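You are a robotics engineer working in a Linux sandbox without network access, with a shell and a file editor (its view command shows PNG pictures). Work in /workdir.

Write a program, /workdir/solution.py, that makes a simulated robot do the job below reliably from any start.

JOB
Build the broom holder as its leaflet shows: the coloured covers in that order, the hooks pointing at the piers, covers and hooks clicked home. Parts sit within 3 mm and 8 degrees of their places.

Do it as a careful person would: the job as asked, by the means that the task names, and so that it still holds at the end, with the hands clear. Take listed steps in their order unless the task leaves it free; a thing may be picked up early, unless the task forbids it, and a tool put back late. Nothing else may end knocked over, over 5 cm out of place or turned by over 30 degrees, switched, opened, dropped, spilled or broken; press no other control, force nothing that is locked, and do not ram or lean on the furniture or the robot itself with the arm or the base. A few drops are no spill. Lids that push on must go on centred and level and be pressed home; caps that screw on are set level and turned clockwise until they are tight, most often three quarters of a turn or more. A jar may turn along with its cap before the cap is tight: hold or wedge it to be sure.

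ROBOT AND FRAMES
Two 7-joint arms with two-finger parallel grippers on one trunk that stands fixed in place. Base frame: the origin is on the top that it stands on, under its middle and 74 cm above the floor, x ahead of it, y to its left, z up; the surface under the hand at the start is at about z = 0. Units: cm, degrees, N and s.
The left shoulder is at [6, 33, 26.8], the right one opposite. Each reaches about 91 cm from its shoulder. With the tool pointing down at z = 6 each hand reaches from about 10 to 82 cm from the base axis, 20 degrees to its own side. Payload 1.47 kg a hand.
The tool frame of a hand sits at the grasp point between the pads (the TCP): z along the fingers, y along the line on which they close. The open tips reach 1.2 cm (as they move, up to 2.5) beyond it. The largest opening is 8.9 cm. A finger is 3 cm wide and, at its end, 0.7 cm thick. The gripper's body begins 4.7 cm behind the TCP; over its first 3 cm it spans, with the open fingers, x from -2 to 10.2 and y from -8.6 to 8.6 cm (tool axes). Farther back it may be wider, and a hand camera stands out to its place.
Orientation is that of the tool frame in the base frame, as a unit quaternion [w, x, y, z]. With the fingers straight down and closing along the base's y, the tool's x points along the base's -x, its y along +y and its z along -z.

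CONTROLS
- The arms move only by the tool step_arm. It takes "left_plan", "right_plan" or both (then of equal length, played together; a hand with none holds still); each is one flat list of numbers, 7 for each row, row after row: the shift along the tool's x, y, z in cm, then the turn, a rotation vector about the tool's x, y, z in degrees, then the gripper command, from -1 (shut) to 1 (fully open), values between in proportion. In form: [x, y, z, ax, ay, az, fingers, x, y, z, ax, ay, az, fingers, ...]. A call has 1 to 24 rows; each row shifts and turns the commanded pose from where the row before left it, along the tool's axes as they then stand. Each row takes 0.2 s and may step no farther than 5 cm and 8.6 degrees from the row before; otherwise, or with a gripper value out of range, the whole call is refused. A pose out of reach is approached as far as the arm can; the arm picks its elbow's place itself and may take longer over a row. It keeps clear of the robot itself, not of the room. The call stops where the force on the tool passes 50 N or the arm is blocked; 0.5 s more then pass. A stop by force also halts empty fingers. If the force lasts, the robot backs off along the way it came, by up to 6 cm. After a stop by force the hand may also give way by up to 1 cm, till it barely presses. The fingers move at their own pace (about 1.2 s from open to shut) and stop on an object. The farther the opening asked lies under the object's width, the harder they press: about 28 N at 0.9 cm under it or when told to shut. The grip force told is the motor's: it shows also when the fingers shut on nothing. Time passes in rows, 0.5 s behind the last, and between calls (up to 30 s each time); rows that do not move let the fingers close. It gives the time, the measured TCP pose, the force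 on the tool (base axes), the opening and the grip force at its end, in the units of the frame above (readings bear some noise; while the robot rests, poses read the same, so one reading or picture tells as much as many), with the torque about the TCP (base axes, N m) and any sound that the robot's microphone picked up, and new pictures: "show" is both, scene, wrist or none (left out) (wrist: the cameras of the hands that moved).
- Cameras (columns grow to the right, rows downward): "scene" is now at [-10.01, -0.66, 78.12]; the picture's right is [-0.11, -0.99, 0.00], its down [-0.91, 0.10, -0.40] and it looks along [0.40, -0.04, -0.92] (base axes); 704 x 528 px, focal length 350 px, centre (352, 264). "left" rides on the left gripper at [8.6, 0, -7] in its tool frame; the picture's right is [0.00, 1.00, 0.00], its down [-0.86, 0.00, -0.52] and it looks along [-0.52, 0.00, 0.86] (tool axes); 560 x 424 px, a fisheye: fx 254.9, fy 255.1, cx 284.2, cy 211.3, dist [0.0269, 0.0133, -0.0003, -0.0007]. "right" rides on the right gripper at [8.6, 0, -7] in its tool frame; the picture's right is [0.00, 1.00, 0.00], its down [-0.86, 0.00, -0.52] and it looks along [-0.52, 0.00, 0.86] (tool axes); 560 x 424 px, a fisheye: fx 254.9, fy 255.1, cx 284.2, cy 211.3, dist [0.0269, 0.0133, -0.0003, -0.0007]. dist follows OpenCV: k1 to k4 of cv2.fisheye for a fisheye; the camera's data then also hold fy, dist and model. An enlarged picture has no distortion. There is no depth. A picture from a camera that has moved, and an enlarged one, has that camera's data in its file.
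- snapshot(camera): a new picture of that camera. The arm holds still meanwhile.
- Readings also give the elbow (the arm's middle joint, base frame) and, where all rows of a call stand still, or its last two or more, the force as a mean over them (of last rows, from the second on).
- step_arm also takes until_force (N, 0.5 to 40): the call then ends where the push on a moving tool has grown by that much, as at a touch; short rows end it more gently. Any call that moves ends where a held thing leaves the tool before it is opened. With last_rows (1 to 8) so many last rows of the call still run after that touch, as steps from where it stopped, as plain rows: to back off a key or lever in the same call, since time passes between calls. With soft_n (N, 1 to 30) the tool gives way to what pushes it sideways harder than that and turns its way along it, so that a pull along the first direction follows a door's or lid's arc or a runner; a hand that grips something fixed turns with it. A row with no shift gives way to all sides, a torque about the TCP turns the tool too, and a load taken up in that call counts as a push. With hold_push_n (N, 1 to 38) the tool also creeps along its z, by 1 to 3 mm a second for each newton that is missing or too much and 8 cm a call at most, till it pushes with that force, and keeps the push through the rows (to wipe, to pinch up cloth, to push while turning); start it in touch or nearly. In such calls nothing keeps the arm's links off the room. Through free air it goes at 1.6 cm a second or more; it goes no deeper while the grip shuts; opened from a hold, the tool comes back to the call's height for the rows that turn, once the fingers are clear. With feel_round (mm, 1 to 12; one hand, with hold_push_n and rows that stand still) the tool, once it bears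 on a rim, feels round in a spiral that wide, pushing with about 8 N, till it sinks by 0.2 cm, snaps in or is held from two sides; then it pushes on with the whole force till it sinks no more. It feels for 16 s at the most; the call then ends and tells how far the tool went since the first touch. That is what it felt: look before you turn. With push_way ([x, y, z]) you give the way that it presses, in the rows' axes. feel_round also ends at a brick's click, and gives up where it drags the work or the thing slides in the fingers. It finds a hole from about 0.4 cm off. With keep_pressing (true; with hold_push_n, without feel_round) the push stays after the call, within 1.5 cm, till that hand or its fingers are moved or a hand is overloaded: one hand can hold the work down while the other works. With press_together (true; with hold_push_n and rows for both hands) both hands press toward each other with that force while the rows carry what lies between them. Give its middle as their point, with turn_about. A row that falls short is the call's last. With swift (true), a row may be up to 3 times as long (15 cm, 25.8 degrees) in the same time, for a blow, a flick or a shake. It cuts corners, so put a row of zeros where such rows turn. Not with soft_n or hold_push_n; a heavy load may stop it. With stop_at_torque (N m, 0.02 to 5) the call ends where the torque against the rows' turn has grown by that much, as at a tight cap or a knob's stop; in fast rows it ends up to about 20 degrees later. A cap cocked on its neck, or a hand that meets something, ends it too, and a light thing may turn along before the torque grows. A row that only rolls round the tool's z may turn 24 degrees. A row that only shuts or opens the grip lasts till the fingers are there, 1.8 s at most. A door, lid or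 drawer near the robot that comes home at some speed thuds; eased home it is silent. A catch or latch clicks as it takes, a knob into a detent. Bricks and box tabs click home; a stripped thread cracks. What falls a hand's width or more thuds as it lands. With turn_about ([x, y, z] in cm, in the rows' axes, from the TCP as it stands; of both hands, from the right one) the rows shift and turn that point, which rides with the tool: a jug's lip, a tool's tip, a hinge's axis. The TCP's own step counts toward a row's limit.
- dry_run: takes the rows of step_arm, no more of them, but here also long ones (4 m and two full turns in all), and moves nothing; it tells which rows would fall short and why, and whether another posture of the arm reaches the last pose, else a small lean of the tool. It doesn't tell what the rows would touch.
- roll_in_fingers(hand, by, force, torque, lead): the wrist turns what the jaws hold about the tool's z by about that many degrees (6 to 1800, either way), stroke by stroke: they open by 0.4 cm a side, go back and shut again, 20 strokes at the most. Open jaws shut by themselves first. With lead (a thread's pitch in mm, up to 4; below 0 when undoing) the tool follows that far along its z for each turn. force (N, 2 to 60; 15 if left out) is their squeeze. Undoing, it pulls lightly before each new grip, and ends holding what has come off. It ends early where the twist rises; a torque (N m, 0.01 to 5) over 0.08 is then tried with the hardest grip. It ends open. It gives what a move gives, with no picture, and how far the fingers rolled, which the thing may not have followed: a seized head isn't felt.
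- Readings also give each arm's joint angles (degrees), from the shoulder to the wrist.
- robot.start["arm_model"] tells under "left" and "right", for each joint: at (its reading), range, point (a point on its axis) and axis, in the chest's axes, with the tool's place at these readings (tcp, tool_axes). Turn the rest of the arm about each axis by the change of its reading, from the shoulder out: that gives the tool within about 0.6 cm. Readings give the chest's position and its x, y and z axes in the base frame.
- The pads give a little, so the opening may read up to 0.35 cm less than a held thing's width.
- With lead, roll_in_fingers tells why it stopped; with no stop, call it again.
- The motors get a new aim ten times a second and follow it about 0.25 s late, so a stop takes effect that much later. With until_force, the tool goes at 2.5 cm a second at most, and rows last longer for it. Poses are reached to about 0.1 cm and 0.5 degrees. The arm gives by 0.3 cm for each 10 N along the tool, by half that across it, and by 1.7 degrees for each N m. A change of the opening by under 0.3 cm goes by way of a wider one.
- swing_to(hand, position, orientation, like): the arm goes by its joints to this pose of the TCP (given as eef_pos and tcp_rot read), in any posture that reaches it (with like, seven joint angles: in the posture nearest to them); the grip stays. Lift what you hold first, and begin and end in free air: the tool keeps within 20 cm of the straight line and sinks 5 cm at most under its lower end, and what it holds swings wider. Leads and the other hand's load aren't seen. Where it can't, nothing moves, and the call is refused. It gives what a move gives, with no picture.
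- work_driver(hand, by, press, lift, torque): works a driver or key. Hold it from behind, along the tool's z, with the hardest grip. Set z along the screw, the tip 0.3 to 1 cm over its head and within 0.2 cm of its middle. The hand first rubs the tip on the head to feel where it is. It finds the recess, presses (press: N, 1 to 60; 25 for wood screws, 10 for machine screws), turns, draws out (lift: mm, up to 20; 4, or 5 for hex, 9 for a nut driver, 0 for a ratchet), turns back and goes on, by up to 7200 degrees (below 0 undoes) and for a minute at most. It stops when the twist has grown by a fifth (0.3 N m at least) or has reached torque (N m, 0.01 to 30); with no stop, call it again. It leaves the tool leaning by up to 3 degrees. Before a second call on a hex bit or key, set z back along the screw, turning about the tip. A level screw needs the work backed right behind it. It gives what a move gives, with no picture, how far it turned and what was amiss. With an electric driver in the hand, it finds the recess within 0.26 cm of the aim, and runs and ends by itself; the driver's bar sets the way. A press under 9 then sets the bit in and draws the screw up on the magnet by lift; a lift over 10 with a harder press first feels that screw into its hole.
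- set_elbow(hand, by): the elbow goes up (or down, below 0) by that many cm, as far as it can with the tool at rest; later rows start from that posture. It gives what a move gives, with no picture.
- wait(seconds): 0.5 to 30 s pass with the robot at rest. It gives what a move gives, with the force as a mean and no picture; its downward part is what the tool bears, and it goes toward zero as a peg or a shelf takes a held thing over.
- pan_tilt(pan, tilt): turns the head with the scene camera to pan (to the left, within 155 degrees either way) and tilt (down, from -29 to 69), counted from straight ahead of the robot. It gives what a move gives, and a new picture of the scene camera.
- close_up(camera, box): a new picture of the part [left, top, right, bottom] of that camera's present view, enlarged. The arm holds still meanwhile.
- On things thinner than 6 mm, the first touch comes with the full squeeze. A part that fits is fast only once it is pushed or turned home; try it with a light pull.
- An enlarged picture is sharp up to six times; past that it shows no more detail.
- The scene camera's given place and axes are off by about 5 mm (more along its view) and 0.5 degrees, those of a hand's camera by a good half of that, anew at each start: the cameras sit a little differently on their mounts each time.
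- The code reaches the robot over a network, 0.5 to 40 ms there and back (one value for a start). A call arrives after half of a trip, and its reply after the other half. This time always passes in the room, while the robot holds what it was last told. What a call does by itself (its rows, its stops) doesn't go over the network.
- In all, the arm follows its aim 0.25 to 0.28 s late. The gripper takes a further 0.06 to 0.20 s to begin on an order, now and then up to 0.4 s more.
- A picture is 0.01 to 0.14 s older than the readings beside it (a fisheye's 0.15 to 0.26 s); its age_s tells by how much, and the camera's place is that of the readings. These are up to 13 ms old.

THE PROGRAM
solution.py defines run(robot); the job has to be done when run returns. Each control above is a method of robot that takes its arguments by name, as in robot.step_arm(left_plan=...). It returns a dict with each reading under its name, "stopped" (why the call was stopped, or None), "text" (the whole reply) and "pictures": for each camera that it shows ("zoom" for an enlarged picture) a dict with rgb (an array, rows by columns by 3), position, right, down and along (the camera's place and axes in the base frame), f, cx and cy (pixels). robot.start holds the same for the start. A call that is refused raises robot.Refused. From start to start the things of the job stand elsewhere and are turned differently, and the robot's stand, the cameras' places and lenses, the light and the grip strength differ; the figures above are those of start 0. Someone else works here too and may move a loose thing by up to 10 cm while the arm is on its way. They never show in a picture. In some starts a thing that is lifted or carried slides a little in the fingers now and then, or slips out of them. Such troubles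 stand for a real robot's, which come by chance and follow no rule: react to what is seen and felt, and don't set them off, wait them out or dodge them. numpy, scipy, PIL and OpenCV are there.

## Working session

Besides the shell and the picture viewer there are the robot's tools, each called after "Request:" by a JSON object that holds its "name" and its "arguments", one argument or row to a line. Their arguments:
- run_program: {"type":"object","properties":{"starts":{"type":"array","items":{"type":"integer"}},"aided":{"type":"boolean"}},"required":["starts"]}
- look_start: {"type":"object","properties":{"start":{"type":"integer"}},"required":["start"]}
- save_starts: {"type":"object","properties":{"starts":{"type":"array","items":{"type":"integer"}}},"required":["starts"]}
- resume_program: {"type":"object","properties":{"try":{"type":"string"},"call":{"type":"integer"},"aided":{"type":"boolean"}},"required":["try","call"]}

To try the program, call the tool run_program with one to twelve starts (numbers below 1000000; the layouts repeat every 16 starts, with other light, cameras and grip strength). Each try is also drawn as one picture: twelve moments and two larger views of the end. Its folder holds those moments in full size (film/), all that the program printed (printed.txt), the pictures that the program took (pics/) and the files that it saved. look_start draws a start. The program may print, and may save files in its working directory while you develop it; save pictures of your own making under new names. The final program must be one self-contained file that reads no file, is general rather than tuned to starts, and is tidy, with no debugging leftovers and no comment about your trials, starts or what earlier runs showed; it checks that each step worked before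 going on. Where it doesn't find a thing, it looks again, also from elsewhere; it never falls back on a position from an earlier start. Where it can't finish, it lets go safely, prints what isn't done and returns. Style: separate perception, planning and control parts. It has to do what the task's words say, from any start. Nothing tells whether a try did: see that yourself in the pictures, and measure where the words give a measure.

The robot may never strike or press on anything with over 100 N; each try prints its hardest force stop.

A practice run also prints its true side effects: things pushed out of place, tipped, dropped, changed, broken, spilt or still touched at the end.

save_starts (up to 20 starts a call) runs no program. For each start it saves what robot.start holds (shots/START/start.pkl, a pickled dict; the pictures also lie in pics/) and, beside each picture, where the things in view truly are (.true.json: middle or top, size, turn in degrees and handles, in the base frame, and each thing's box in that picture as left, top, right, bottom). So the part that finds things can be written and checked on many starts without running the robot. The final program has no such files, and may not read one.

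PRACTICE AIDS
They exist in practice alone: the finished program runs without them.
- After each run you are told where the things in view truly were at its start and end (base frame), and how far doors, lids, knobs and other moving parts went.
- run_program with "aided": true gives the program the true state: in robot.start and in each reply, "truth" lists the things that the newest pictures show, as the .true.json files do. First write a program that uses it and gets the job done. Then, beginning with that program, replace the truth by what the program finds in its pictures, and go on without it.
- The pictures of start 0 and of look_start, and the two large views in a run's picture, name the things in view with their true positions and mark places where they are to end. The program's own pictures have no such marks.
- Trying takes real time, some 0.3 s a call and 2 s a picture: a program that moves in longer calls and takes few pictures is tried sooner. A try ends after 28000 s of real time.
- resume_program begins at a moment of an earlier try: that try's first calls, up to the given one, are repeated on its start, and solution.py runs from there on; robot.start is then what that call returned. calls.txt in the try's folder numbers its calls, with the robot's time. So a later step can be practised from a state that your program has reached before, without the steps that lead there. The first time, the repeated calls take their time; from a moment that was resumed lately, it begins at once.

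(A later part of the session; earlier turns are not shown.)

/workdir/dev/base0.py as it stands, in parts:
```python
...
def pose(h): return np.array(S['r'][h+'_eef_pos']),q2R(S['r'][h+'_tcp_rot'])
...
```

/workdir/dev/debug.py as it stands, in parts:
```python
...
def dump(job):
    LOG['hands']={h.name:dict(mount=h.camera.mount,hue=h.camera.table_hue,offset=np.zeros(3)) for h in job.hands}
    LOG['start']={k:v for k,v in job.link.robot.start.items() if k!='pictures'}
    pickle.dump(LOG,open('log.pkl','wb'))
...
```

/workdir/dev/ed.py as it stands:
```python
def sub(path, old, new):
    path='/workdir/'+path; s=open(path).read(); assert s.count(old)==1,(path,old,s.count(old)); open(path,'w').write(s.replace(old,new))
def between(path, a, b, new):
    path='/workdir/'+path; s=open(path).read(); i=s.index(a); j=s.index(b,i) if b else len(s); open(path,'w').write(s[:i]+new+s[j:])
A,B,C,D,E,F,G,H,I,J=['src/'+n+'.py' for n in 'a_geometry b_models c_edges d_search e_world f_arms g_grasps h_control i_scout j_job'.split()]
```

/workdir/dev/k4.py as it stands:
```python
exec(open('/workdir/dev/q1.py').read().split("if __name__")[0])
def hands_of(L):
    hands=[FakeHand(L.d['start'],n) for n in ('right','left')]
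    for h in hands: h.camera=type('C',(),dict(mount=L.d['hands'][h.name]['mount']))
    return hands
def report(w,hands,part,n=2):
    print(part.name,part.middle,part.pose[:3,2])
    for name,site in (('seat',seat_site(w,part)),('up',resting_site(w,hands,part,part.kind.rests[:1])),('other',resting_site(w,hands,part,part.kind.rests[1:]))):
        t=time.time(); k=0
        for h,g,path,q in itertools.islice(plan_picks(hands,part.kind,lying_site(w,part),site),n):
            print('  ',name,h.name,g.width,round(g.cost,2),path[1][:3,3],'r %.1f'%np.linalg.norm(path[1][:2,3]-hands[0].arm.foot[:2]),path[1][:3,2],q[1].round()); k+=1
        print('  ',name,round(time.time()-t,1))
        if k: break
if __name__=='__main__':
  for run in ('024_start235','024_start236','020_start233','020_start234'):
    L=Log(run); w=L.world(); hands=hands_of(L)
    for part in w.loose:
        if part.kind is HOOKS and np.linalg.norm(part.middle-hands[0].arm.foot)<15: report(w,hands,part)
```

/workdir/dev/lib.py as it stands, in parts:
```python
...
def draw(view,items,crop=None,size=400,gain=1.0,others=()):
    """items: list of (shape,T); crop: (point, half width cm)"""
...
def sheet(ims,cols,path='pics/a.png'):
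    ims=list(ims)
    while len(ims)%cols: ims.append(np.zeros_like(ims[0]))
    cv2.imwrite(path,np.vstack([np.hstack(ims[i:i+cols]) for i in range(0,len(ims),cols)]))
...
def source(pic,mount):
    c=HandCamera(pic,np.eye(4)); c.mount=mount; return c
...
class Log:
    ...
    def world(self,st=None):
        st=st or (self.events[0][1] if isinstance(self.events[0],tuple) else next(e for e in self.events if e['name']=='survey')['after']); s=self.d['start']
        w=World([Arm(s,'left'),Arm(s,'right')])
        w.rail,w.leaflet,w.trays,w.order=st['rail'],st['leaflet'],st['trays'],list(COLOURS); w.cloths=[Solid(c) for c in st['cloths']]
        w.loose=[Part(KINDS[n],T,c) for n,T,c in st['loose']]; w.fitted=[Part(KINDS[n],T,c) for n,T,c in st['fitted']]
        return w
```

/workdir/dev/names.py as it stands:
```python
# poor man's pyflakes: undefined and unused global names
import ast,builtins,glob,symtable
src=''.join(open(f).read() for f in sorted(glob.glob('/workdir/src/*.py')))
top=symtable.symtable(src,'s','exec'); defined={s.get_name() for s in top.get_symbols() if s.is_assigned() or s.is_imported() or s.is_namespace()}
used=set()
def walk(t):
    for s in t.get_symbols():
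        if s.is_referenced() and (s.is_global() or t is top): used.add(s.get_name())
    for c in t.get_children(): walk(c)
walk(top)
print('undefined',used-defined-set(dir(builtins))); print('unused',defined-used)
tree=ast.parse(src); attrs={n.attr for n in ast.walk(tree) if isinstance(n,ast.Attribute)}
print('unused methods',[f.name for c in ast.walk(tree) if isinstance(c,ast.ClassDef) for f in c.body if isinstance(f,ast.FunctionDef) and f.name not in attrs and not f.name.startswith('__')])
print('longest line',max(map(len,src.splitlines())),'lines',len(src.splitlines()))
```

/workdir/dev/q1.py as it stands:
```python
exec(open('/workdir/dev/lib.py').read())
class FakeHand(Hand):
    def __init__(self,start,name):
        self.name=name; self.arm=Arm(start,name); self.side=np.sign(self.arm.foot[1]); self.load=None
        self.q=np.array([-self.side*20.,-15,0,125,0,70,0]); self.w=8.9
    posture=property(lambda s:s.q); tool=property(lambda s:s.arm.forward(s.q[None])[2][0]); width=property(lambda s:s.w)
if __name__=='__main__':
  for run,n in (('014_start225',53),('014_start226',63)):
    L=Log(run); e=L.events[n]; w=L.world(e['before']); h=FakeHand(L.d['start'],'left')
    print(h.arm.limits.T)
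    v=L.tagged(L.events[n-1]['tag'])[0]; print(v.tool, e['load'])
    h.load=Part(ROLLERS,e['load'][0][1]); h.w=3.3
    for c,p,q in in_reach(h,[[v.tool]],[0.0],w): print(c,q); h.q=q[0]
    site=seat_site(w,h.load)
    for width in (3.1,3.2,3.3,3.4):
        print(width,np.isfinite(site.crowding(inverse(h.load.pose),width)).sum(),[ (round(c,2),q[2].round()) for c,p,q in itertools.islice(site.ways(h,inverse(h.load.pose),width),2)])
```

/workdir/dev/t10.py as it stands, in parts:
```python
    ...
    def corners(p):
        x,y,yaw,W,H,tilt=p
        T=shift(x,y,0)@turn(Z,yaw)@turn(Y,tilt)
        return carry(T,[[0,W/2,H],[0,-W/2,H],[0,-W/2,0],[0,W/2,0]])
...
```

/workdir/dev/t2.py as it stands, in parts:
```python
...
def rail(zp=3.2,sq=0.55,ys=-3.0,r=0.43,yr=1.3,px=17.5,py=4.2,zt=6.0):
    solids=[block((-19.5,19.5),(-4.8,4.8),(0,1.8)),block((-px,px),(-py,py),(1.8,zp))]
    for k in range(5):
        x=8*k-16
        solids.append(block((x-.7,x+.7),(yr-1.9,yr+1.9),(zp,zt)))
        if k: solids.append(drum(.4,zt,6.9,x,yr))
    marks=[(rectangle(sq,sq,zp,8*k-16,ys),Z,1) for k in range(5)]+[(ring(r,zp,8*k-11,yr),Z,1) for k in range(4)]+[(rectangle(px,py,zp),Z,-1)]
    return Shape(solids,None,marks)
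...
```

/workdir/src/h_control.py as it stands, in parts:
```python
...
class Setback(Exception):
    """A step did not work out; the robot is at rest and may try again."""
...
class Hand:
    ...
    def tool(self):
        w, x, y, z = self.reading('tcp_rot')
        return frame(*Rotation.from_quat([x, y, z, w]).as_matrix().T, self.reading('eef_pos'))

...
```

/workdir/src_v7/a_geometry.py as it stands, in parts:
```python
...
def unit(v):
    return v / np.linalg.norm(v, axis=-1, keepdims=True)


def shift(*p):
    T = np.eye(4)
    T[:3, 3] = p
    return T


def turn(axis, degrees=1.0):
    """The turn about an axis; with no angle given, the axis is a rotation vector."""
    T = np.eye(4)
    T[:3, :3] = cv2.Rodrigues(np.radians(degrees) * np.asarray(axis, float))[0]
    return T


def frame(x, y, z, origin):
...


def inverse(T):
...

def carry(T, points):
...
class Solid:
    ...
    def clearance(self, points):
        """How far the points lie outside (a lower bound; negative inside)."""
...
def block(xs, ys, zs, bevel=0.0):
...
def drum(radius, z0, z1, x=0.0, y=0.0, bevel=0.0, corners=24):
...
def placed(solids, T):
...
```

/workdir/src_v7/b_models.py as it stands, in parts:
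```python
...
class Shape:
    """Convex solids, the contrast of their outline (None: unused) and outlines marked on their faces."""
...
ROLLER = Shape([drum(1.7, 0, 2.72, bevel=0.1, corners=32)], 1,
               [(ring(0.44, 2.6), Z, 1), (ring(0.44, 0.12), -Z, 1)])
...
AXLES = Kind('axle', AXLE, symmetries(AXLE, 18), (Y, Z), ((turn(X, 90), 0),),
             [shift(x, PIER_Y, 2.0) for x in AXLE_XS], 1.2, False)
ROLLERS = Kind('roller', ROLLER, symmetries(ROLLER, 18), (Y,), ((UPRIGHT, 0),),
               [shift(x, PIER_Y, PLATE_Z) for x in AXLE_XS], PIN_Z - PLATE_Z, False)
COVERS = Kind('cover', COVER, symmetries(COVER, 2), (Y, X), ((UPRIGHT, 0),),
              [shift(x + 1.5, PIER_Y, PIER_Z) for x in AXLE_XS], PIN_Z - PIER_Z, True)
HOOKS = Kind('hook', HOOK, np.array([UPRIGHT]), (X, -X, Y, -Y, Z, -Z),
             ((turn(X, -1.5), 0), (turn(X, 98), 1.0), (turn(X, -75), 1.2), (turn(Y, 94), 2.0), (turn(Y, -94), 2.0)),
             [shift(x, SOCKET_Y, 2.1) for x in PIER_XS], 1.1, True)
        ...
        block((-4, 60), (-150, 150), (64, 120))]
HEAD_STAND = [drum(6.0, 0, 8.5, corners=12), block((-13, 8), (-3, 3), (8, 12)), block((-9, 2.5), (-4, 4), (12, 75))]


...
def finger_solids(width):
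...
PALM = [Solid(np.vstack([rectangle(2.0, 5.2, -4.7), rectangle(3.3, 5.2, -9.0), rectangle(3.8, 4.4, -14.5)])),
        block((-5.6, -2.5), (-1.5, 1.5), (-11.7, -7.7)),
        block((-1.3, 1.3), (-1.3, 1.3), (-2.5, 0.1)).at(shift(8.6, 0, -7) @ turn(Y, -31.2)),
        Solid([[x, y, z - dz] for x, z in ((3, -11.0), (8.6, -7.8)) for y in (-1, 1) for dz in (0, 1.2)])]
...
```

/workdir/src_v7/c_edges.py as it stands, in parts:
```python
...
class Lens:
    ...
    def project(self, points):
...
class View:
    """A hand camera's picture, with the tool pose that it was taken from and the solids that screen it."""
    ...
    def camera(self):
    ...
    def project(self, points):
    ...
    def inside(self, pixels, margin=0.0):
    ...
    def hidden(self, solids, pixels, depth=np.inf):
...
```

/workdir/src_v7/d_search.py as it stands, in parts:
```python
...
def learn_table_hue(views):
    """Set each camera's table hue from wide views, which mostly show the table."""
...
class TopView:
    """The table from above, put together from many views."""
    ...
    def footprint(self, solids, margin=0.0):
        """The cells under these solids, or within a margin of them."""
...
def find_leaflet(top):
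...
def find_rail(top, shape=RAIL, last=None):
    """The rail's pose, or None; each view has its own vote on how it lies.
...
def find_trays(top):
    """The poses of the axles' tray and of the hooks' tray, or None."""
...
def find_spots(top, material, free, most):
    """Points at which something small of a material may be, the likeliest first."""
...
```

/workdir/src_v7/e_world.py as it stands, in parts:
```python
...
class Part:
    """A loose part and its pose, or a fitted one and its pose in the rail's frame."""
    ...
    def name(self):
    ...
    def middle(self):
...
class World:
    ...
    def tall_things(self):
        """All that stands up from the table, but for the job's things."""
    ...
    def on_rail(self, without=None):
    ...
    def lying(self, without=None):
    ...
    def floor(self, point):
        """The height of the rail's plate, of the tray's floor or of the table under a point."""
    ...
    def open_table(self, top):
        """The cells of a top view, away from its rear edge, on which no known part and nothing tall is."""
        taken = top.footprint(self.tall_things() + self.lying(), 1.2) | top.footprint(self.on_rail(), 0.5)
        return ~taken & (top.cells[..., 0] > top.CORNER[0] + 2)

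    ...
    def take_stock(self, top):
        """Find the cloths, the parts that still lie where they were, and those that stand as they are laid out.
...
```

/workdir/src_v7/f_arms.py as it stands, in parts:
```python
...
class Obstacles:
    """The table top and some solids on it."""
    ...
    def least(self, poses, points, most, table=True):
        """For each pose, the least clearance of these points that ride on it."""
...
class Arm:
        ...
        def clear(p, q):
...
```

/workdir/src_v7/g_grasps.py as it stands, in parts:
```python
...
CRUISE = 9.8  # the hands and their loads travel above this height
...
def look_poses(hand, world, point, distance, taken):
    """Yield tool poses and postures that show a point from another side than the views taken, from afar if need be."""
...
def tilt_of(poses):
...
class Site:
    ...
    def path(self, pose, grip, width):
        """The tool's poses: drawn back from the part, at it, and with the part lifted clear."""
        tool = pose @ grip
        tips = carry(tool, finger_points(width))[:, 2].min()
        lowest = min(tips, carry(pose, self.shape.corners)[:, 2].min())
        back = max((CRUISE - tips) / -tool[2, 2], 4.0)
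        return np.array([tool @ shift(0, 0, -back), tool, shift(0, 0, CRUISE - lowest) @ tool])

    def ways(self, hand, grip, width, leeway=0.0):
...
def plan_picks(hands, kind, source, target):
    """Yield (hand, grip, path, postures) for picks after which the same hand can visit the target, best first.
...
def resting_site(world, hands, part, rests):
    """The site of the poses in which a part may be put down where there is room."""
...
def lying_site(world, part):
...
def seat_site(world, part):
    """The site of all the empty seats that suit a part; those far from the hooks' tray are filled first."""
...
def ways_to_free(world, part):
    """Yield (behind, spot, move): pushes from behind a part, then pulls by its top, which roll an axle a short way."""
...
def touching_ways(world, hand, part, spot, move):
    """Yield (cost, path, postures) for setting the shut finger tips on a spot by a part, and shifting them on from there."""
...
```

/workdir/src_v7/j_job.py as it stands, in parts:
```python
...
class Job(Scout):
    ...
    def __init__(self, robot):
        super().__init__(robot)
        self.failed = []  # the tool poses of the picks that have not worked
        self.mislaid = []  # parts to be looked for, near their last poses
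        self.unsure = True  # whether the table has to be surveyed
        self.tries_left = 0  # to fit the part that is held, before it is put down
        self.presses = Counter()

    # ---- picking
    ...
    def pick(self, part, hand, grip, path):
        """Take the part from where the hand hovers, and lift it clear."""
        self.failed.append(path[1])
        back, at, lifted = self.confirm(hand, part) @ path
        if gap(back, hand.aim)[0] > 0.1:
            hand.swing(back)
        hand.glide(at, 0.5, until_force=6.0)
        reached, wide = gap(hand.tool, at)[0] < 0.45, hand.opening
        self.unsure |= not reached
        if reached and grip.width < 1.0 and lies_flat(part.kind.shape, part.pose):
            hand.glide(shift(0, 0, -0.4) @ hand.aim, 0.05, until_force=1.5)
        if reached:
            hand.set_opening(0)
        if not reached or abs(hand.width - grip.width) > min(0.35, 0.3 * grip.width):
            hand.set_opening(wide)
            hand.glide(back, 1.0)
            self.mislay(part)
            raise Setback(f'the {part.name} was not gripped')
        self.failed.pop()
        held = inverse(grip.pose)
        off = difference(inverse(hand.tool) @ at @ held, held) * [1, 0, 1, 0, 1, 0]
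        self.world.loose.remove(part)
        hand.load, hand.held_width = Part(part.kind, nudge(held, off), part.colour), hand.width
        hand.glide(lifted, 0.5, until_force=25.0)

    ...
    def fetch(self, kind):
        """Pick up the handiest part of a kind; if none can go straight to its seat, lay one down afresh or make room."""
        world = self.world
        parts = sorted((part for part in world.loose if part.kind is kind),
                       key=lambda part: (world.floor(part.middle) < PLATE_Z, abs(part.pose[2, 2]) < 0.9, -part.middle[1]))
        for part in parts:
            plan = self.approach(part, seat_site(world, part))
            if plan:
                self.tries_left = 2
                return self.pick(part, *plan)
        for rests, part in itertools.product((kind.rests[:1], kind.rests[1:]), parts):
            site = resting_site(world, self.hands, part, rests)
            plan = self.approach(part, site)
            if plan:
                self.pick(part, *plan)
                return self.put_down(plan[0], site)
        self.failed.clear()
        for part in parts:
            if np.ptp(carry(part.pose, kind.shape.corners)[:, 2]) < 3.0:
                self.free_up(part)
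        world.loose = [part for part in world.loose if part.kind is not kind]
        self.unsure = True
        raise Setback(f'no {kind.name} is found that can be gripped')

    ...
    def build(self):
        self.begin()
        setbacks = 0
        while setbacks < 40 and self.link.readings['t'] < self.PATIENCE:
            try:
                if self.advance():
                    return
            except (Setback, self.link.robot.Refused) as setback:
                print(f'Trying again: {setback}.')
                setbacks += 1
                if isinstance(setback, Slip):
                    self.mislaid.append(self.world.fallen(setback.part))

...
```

```bash
cd /workdir; cat > dev/w1.py <<'E'
exec(open('/workdir/dev/lib.py').read())
import json
R='/workdir/runs/038_start1010/pics/'
def pic(name):
    p=json.load(open(R+name+'.json')); p['rgb']=cv2.imread(R+name+'.png')[:,:,::-1]; return p
def cam(p):
    along=unit(np.array(p['along'])); down=unit(np.cross(along,p['right'])); return frame(np.cross(down,along),down,along,p['position'])
names=sorted((os.path.basename(f)[:-5] for f in glob.glob(R+'*.json')),key=lambda n:int(n.split('_')[0]))
MOUNT=frame([0,1,0],unit(np.array([-0.86,0,-0.52])),unit(np.array([-0.52,0,0.86])),(8.6,0,-7))
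SRC={}
def view(name,hand=None):
    p=pic(name); hand=hand or name.split('_')[1]; tool=cam(p)@inverse(MOUNT)
    if hand not in SRC: SRC[hand]=source(p,MOUNT)
    return View(p,tool,SRC[hand],placed(finger_solids(8.9)+PALM[:1],tool))
if __name__=='__main__':
    P=np.array([8.1,1.9,1.4]); out=[]
    for n in names:
        if int(n.split('_')[0])>900: break
        p=json.load(open(R+n+'.json'))
        if 'zoom' in n:
            im=cv2.imread(R+n+'.png'); C=cam(p); ray=C[:3,:3]@np.array([(im.shape[1]/2-p['cx'])/p['f'],(im.shape[0]/2-p['cy'])/p['f'],1]); hit=C[:3,3]+ray*(2-C[2,3])/ray[2]
            out.append(f"{n.split('_')[0]}:({hit[0]:.0f},{hit[1]:.0f})")
    print(' '.join(out))
    ims=[]
    for n in names:
        k=int(n.split('_')[0])
        if 288<=k<=323 or 430<=k<=445:
            v=view(n); u=v.project(P[None])
            if v.inside(u)[0]: ims.append(draw(v,[(ROLLER,shift(8.1,1.9,0)),(Shape(HEAD_STAND,0),np.eye(4))],(P,12),400,1.4)); print(n,v.camera[:3,3])
    sheet(ims[:9],3)
E
timeout 200 python3 dev/w1.py
```

```text
054:(36,-18) 058:(37,-10) 061:(38,-27) 065:(37,-20) 071:(37,-18) 075:(36,-10) 134:(36,-27) 137:(37,-20) 144:(18,-53) 148:(18,-53) 151:(18,-53) 155:(18,-53) 158:(30,-60) 162:(29,-60) 165:(29,-60) 168:(29,-60) 172:(36,-52) 175:(36,-52) 178:(36,-52) 181:(36,-52) 185:(35,-46) 188:(36,-46) 191:(35,-45) 194:(35,-46) 198:(23,-39) 201:(23,-39) 204:(23,-39) 207:(23,-39) 217:(28,20) 226:(32,9) 235:(37,-6) 240:(28,16) 248:(38,-5) 255:(39,-14) 259:(29,12) 267:(39,-13) 274:(39,-22) 278:(29,7) 287:(39,-25) 294:(39,-31) 300:(16,22) 308:(38,31) 316:(38,-4) 321:(12,9) 330:(12,9) 333:(11,9) 337:(11,9) 341:(12,9) 385:(38,-34) 388:(38,-34) 391:(38,-34) 394:(38,-34) 398:(49,71) 401:(49,70) 405:(49,70) 408:(48,70) 413:(38,-19) 416:(37,-19) 419:(37,-19) 422:(38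,-19) 426:(35,-27) 429:(33,-26) 432:(34,-27) 435:(34,-27) 438:(24,-47) 441:(24,-47) 444:(24,-47) 447:(23,-47) 454:(48,-5) 461:(39,-20) 468:(39,-30) 474:(50,-12) 481:(38,-35) 488:(38,-25) 535:(35,70) 538:(35,70) 541:(35,70) 545:(35,70) 549:(39,-35) 552:(39,-35) 555:(39,-35) 558:(39,-35) 561:(33,-19) 564:(34,-18) 567:(34,-19) 570:(34,-20) 574:(28,-51) 577:(28,-51) 580:(28,-52) 583:(28,-52) 628:(48,70) 632:(49,70) 635:(48,70) 638:(48,70) 642:(34,-54) 645:(33,-54) 648:(33,-54) 651:(34,-54) 654:(34,-27) 657:(33,-27) 660:(34,-27) 664:(34,-27) 669:(33,74) 672:(33,74) 675:(34,74) 678:(34,73) 722:(51,70) 725:(51,70) 728:(51,69) 732:(50,70) 736:(39,-27) 739:(38,-27) 742:(39,-27) 745:(39,-27) 748:(28,-47) 751:(28,-46) 754:(28,-46) 757:(28,-46) 761:(36,74) 764:(36,74) 767:(36,74) 771:(36,73) 813:(39,-34) 816:(39,-34) 819:(39,-34) 822:(39,-34) 826:(49,71) 829:(49,70) 832:(49,70) 835:(48,70) 840:(38,-19) 843:(37,-19) 846:(37,-19) 849:(37,-19) 896:(35,70) 899:(35,70)
288_left [ 38.93 -38.06  23.47]
309_left [ 38.23 -19.3   14.45]
```

View /workdir/pics/a.png

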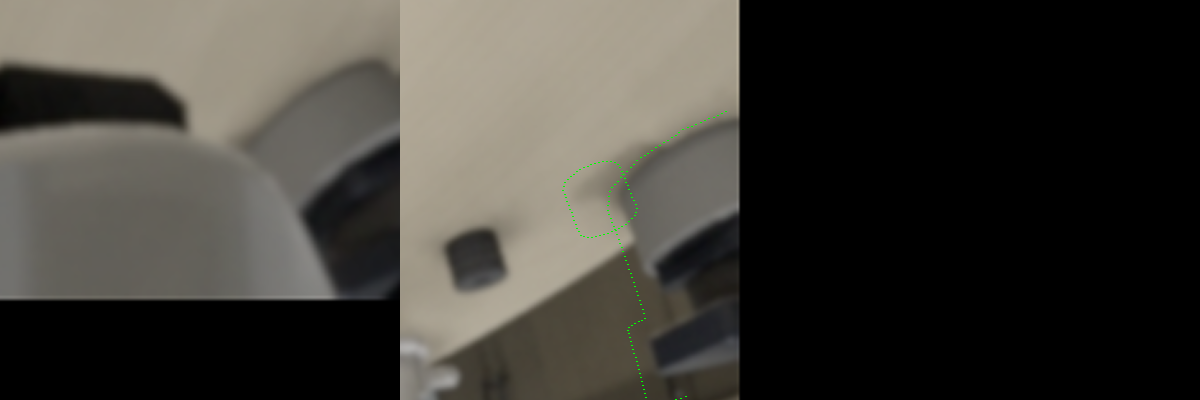

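```bash
cd /workdir; cat > dev/w2.py <<'E'
exec(open('/workdir/dev/w1.py').read().split("if __name__")[0])
P=np.array([8.1,1.9,1.4]); ims=[]
for n in names:
    k=int(n.split('_')[0])
    if 342<=k<=384 and 'zoom' not in n:
        v=view(n); u=v.project(P[None])
        print(n,v.camera[:3,3],v.inside(u)[0],v.hidden(v.screens,u),v.hidden(HEAD_STAND,u))
        if v.inside(u)[0]: ims.append(draw(v,[(ROLLER,shift(8.1,1.9,0)),(Shape(HEAD_STAND,0),np.eye(4))],(P,13),400,1.4))
sheet(ims[:9],3)
E
timeout 200 python3 dev/w2.py; sed -n 250,275p runs/038_start1010/calls.txt | tr '\n' ';'
```

```text
344_left [19.97 50.77 29.04] True [False] [False]
348_left [35.86 56.01 30.11] True [ True] [False]
351_left [39.97 36.17 30.05] True [False] [False]
354_left [40.02 12.07 32.02] True [ True] [False]
357_left [20.18 27.71 29.02] False [False] [False]
360_left [20.16  6.72 30.03] True [False] [False]
365_right [ 20.29 -43.01  29.02] True [False] [False]
369_right [ 36.11 -47.78  29.98] True [ True] [False]
372_right [ 39.84 -27.9   30.01] True [ True] [False]
375_right [39.86 -3.92 31.99] True [False] [False]
378_right [ 20.12 -20.13  29.  ] False [False] [False]
381_right [20.16  0.86 30.04] True [False] [False]
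250 437.3 s step_arm;251 439.8 s swing_to;252 439.9 s dry_run;253 441.2 s wait;254 441.2 s close_up;255 441.8 s snapshot;256 442.6 s swing_to;257 447.8 s step_arm;258 449.0 s step_arm;259 451.2 s step_arm;260 452.5 s wait;261 452.5 s close_up;262 454.6 s step_arm;263 457.1 s swing_to;264 457.2 s dry_run;265 458.5 s wait;266 458.5 s close_up;267 459.3 s swing_to;268 463.9 s step_arm;269 465.4 s step_arm;270 466.9 s step_arm;271 469.5 s step_arm;272 470.5 s swing_to;273 471.8 s wait;274 471.8 s close_up;275 474.3 s swing_to;
```

View /workdir/pics/a.png

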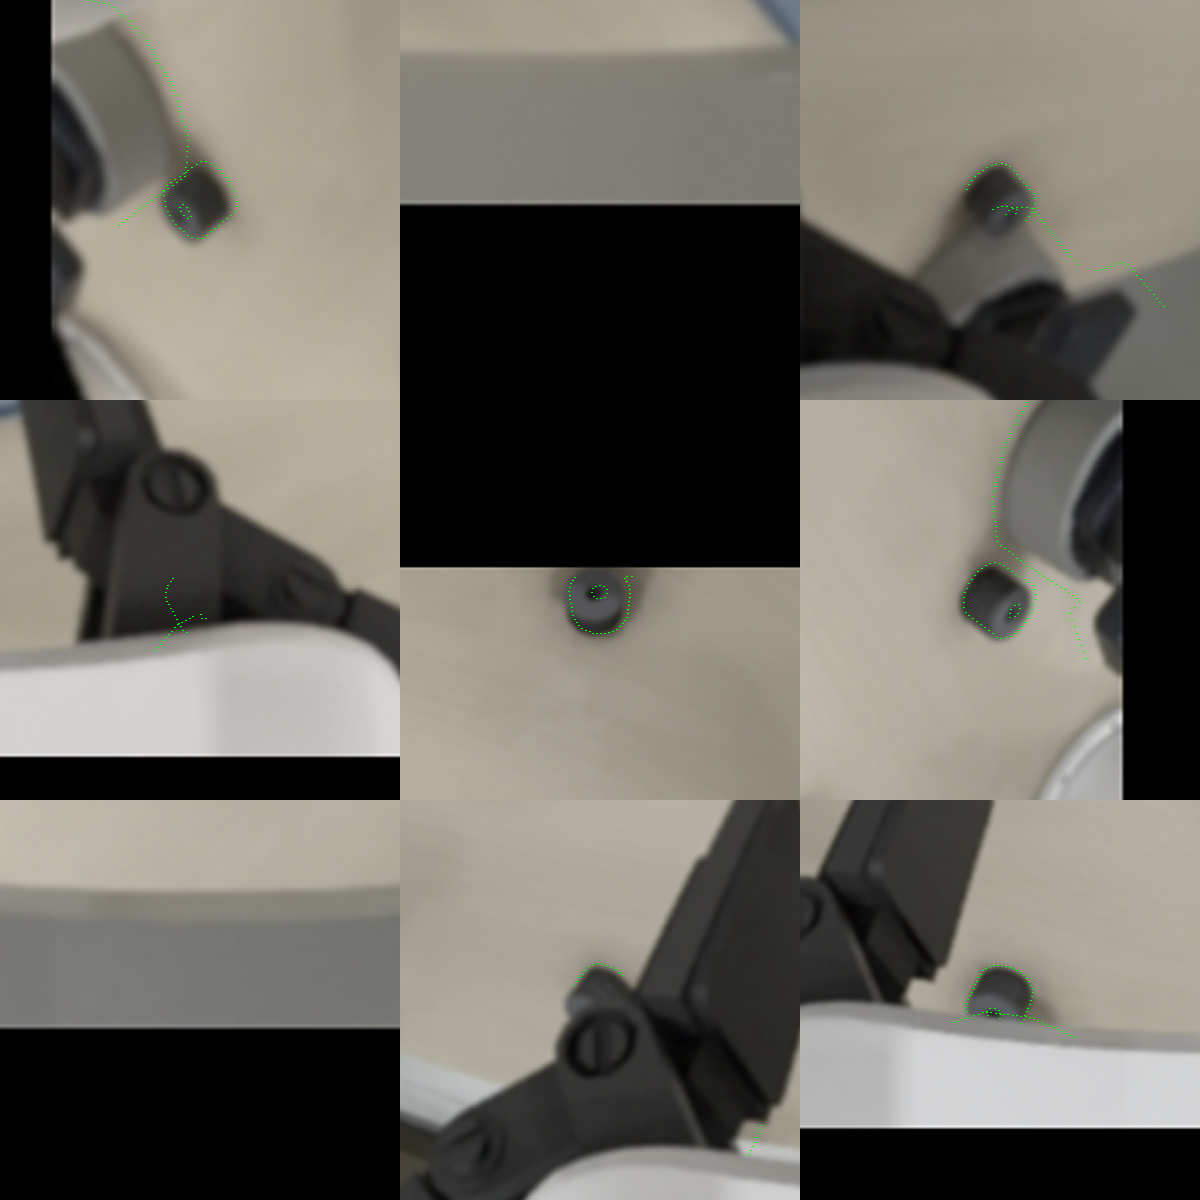

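```bash
cd /workdir; cat > /tmp/e.py <<'E'
exec(open('/workdir/dev/ed.py').read())
sub(E,'''on which no known part and nothing tall is."""
        taken = top.footprint(self.tall_things() + self.lying(), 1.2) | top.footprint(self.on_rail(), 0.5)
''','''on which no known part and nothing tall stands."""
        standing = [solid for solid in self.tall_things() if solid.corners[:, 2].min() < 1]
        taken = top.footprint(self.lying(), 1.2) | top.footprint(standing + self.on_rail(), 0.5)
''')
E
python3 /tmp/e.py; cat > dev/w3.py <<'E'
exec(open('/workdir/dev/w1.py').read().split("if __name__")[0])
L=Log('036_start250'); w=L.world(L.events[6]['before']); w.loose=[]
vs=[view(n) for n in names if 342<=int(n.split('_')[0])<=384 and 'zoom' not in n]
learn_table_hue(vs); w.leaflet=find_leaflet(TopView(vs,w.fixtures)); top=TopView(vs,w.tall_things()); w.rail=find_rail(top); w.trays=find_trays(top)
print(w.rail[:3,3]); print(np.array(find_spots(top,'black',w.open_table(top),16)))
w.take_stock(top); print([(p.name,p.middle.round(1)) for p in w.loose])
pickle.dump(dict(rail=w.rail,leaflet=w.leaflet,trays=list(w.trays),cloths=[c.corners for c in w.cloths],loose=[],fitted=[]),open('/tmp/w1010.pkl','wb'))
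E
timeout 200 python3 dev/w3.py
cat > dev/w4.py <<'E'
exec(open('/workdir/dev/k4.py').read().split("if __name__=='__main__':\n  for run in ('024")[0])
L=Log('036_start250'); hands=hands_of(L)[::-1]; w=L.world(pickle.load(open('/tmp/w1010.pkl','rb')))
w.fitted=[Part(AXLES,s) for s in AXLES.seats]
R=[(ROLLERS,8.1,1.9,0),(ROLLERS,7.3,0,0),(ROLLERS,6,5,0),(ROLLERS,2,7.3,0),(ROLLERS,10.6,1.9,0),(ROLLERS,-1,8,0)]
H=[(HOOKS,7.5,-1,0),(HOOKS,7.5,-1,90),(HOOKS,5.5,-5,200),(HOOKS,1,-7.2,100),(COVERS,8.3,0,90),(COVERS,4,-7.5,30)]
for kind,x,y,yaw in (R,H)[int(sys.argv[1])]:
    part=Part(kind,shift(x,y,0)@turn(Z,yaw),'red'*(kind is COVERS)); w.loose=[part]; t=time.time(); out=[]
    n=len(list(itertools.islice(look_poses(hands[int(y<0)],w,part.middle,20,[]),3)))
    for tag,site in (('seat',lambda:seat_site(w,part)),('rest',lambda:resting_site(w,hands,part,part.kind.rests[:1])),('other',lambda:resting_site(w,hands,part,part.kind.rests[1:]))):
        for h,g,path,q in itertools.islice(plan_picks(hands,part.kind,lying_site(w,part),site()),1):
            own=Obstacles(w.fixtures).least(np.array([shift(0,0,z)@part.pose for z in np.arange(0,10,1.0)]),kind.shape.corners,2,False).min()
            out.append(f'{tag} {h.name} w{g.width} c{g.cost:.2f} tilt{tilt_of(path[1]):.0f} own{own:.1f}')
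        if out: break
    t1=time.time()-t; t=time.time()
    for behind,spot,move in ways_to_free(w,part) if kind is not HOOKS else ():
        way=next(touching_ways(w,hands[int(y<0)],part,spot,move),None)
        if way: out.append(f'free behind={behind} move{move} tilt{tilt_of(way[1][1]):.0f}'); break
    print(kind.name,x,y,yaw,'looks',n,out,'%.0f %.0f'%(t1,time.time()-t),flush=True)
E
(timeout 150 python3 dev/w4.py 0 > /tmp/a0.txt 2>&1 & timeout 150 python3 dev/w4.py 1 > /tmp/a1.txt 2>&1; wait); cat /tmp/a0.txt /tmp/a1.txt
```

```text
[ 36.878 -18.804   0.   ]
[[ 47.5    -4.5     2.133]
 [ 49.5   -11.75    2.141]
 [  9.25    1.5     2.151]
 [ 18.    -52.75    2.235]
 [ 23.25  -39.25    2.188]
 [ 35.75  -52.25    2.209]
 [ 29.25  -59.25    2.203]
 [ 38.25   -7.5     2.508]
 [ 35.5   -45.25    2.078]
 [ 48.75   70.      1.783]
 [ 47.75  -61.25    1.087]
 [ 38.    -34.25    2.2  ]
 [ 23.75  -46.5     1.869]
 [ 37.25  -18.75    2.177]
 [ 26.75    8.      2.098]
 [ 45.25  -60.5     1.619]]
[('yellow cover', array([ 47.5, -47.1,   1. ])), ('roller', array([8.4, 1.6, 1.4])), ('roller', array([47.4, -4.4,  1.4]))]
roller 8.1 1.9 0 looks 3 ['free behind=True move[1.035 3.864 0.   ] tilt45'] 3 7
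roller 7.3 0 0 looks 3 ['free behind=True move[1.682 6.279 0.   ] tilt45'] 6 12
roller 6 5 0 looks 3 ['free behind=True move[-1.294  4.83   0.   ] tilt45'] 3 11
roller 2 7.3 0 looks 3 ['seat left w3.4 c0.78 tilt15 own0.1', 'free behind=True move[-5.196  3.     0.   ] tilt45'] 1 14
roller 10.6 1.9 0 looks 3 ['seat left w3.4 c0.70 tilt30 own0.9'] 1 0
roller -1 8 0 looks 3 ['seat left w3.4 c0.65 tilt15 own0.5', 'free behind=True move[3.897 2.25  0.   ] tilt45'] 1 10
hook 7.5 -1 0 looks 3 [] 18 0
hook 7.5 -1 90 looks 3 [] 17 0
hook 5.5 -5 200 looks 3 [] 22 0
hook 1 -7.2 100 looks 3 ['seat right w1.9 c1.95 tilt15 own0.6'] 4 0
cover 8.3 0 90 looks 3 ['free behind=True move[2.25  3.897 0.   ] tilt45'] 6 7
cover 4 -7.5 30 looks 3 ['free behind=True move[4.5 0.  0. ] tilt15'] 4 7
```

```bash
cd /workdir; cat > /tmp/e.py <<'E'
exec(open('/workdir/dev/ed.py').read())
sub(B,'''HEAD_STAND = [drum(6.0, 0, 8.5, corners=12), block((-13, 8), (-3, 3), (8, 12)), block((-9, 2.5), (-4, 4), (12, 75))]
''','''
OVERHANG = block((-13, 8), (-3, 3), (8, 12))
HEAD_STAND = [drum(6.0, 0, 8.5, corners=12), OVERHANG, block((-9, 2.5), (-4, 4), (12, 75))]
''')
sub(G,'''at it, and with the part lifted clear."""''','''at it, and with the part lifted clear (aslant from under the overhang)."""''')
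sub(G,'''        return np.array([tool @ shift(0, 0, -back), tool, shift(0, 0, CRUISE - lowest) @ tool])
''','''        up = tool[:3, 2] / tool[2, 2] if OVERHANG.clearance(np.append(pose[:2, 3], CRUISE)) < 3.0 else Z
        return np.array([tool @ shift(0, 0, -back), tool, shift(*(CRUISE - lowest) * up) @ tool])
''')
sub(J,'''            if np.ptp(carry(part.pose, kind.shape.corners)[:, 2]) < 3.0:
''','''            if world.floor(part.middle) == 0 or np.ptp(carry(part.pose, kind.shape.corners)[:, 2]) < 3.0:
''')
sub(J,'''        self.unsure = True
        raise Setback(f'no {kind.name} is found''','''        self.unsure = True
        self.vain_searches += 1
        raise Setback(f'no {kind.name} is found''')
sub(J,'''        self.failed.pop()
''','''        self.failed.pop()
        self.vain_searches = 0
''')
sub(J,'''        self.presses = Counter()
''','''        self.vain_searches = 0  # since a part was last gripped
        self.presses = Counter()
''')
sub(J,'''        while setbacks < 40 and self.link''','''        while setbacks < 40 and self.vain_searches <= len(self.ASIDE) and self.link''')
E
python3 /tmp/e.py; python3 dev/names.py; sed -i 's/for z in np.arange(0,10,1.0)\]/for z in [0]]/; s/own=Obstacles(w.fixtures).least(np.array(\[shift(0,0,z)@part.pose for z in \[0\]\])/own=Obstacles(w.fixtures).least(np.array([shift(*(path[2]-path[1])[:3,3]*z)@part.pose for z in np.arange(0.2,1.01,0.1)])/; s/ if kind is not HOOKS else ():/ if not out else ():/' dev/w4.py; (timeout 150 python3 dev/w4.py 0 > /tmp/a0.txt 2>&1 & timeout 150 python3 dev/w4.py 1 > /tmp/a1.txt 2>&1; wait); cat /tmp/a0.txt /tmp/a1.txt
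```

```text
undefined set()
unused {'PIER_Y', 'run', 'SOCKET_Y'}
unused methods []
longest line 133 lines 2376
roller 8.1 1.9 0 looks 3 ['seat left w3.4 c0.72 tilt30 own1.1'] 1 0
roller 7.3 0 0 looks 3 ['seat left w3.4 c0.84 tilt30 own0.5'] 1 0
roller 6 5 0 looks 3 ['seat right w3.4 c0.74 tilt30 own1.4'] 1 0
roller 2 7.3 0 looks 3 ['seat left w3.4 c0.78 tilt15 own0.1'] 1 0
roller 10.6 1.9 0 looks 3 ['seat left w3.4 c0.70 tilt30 own2.0'] 1 0
roller -1 8 0 looks 3 ['seat left w3.4 c0.65 tilt15 own0.5'] 1 0
hook 7.5 -1 0 looks 3 ['seat right w0.8 c1.64 tilt30 own0.6'] 8 0
hook 7.5 -1 90 looks 3 ['seat left w1.1 c0.77 tilt30 own0.3'] 1 0
hook 5.5 -5 200 looks 3 ['rest left w1.9 c1.53 tilt60 own1.5'] 11 0
hook 1 -7.2 100 looks 3 ['seat right w1.9 c1.95 tilt15 own0.6'] 2 0
cover 8.3 0 90 looks 3 ['seat left w4.8 c1.15 tilt45 own2.0'] 2 0
cover 4 -7.5 30 looks 3 ['free behind=True move[4.5 0.  0. ] tilt15'] 3 5
```

```bash
cd /workdir; cp solution.py solution_v7.py.bak; cat src/*.py > solution.py; timeout 60 python3 -c "import solution; print('ok')"; cp -r src src_v8; wc -l solution.py; timeout 60 python3 dev/names.py; grep -n "debug\|trace\|open(" solution.py | head
```

```text
ok
2376 solution.py
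undefined set()
unused {'SOCKET_Y', 'run', 'PIER_Y'}
unused methods []
longest line 133 lines 2376
379:def trace(view, T, corners, spacing):
403:        points, normals = trace(view, T, corners, spacing)
830:    traces = np.einsum('sij,ij->s', A[:3, :3] @ kind.symmetries[:, :3, :3], B[:3, :3])
831:    angle = np.degrees(np.arccos(np.clip((traces.max() - 1) / 2, -1, 1)))
1207:            angle = np.arctan2(np.linalg.norm(sine, axis=1), 0.5 * (np.trace(spin, axis1=1, axis2=2) - 1))
```

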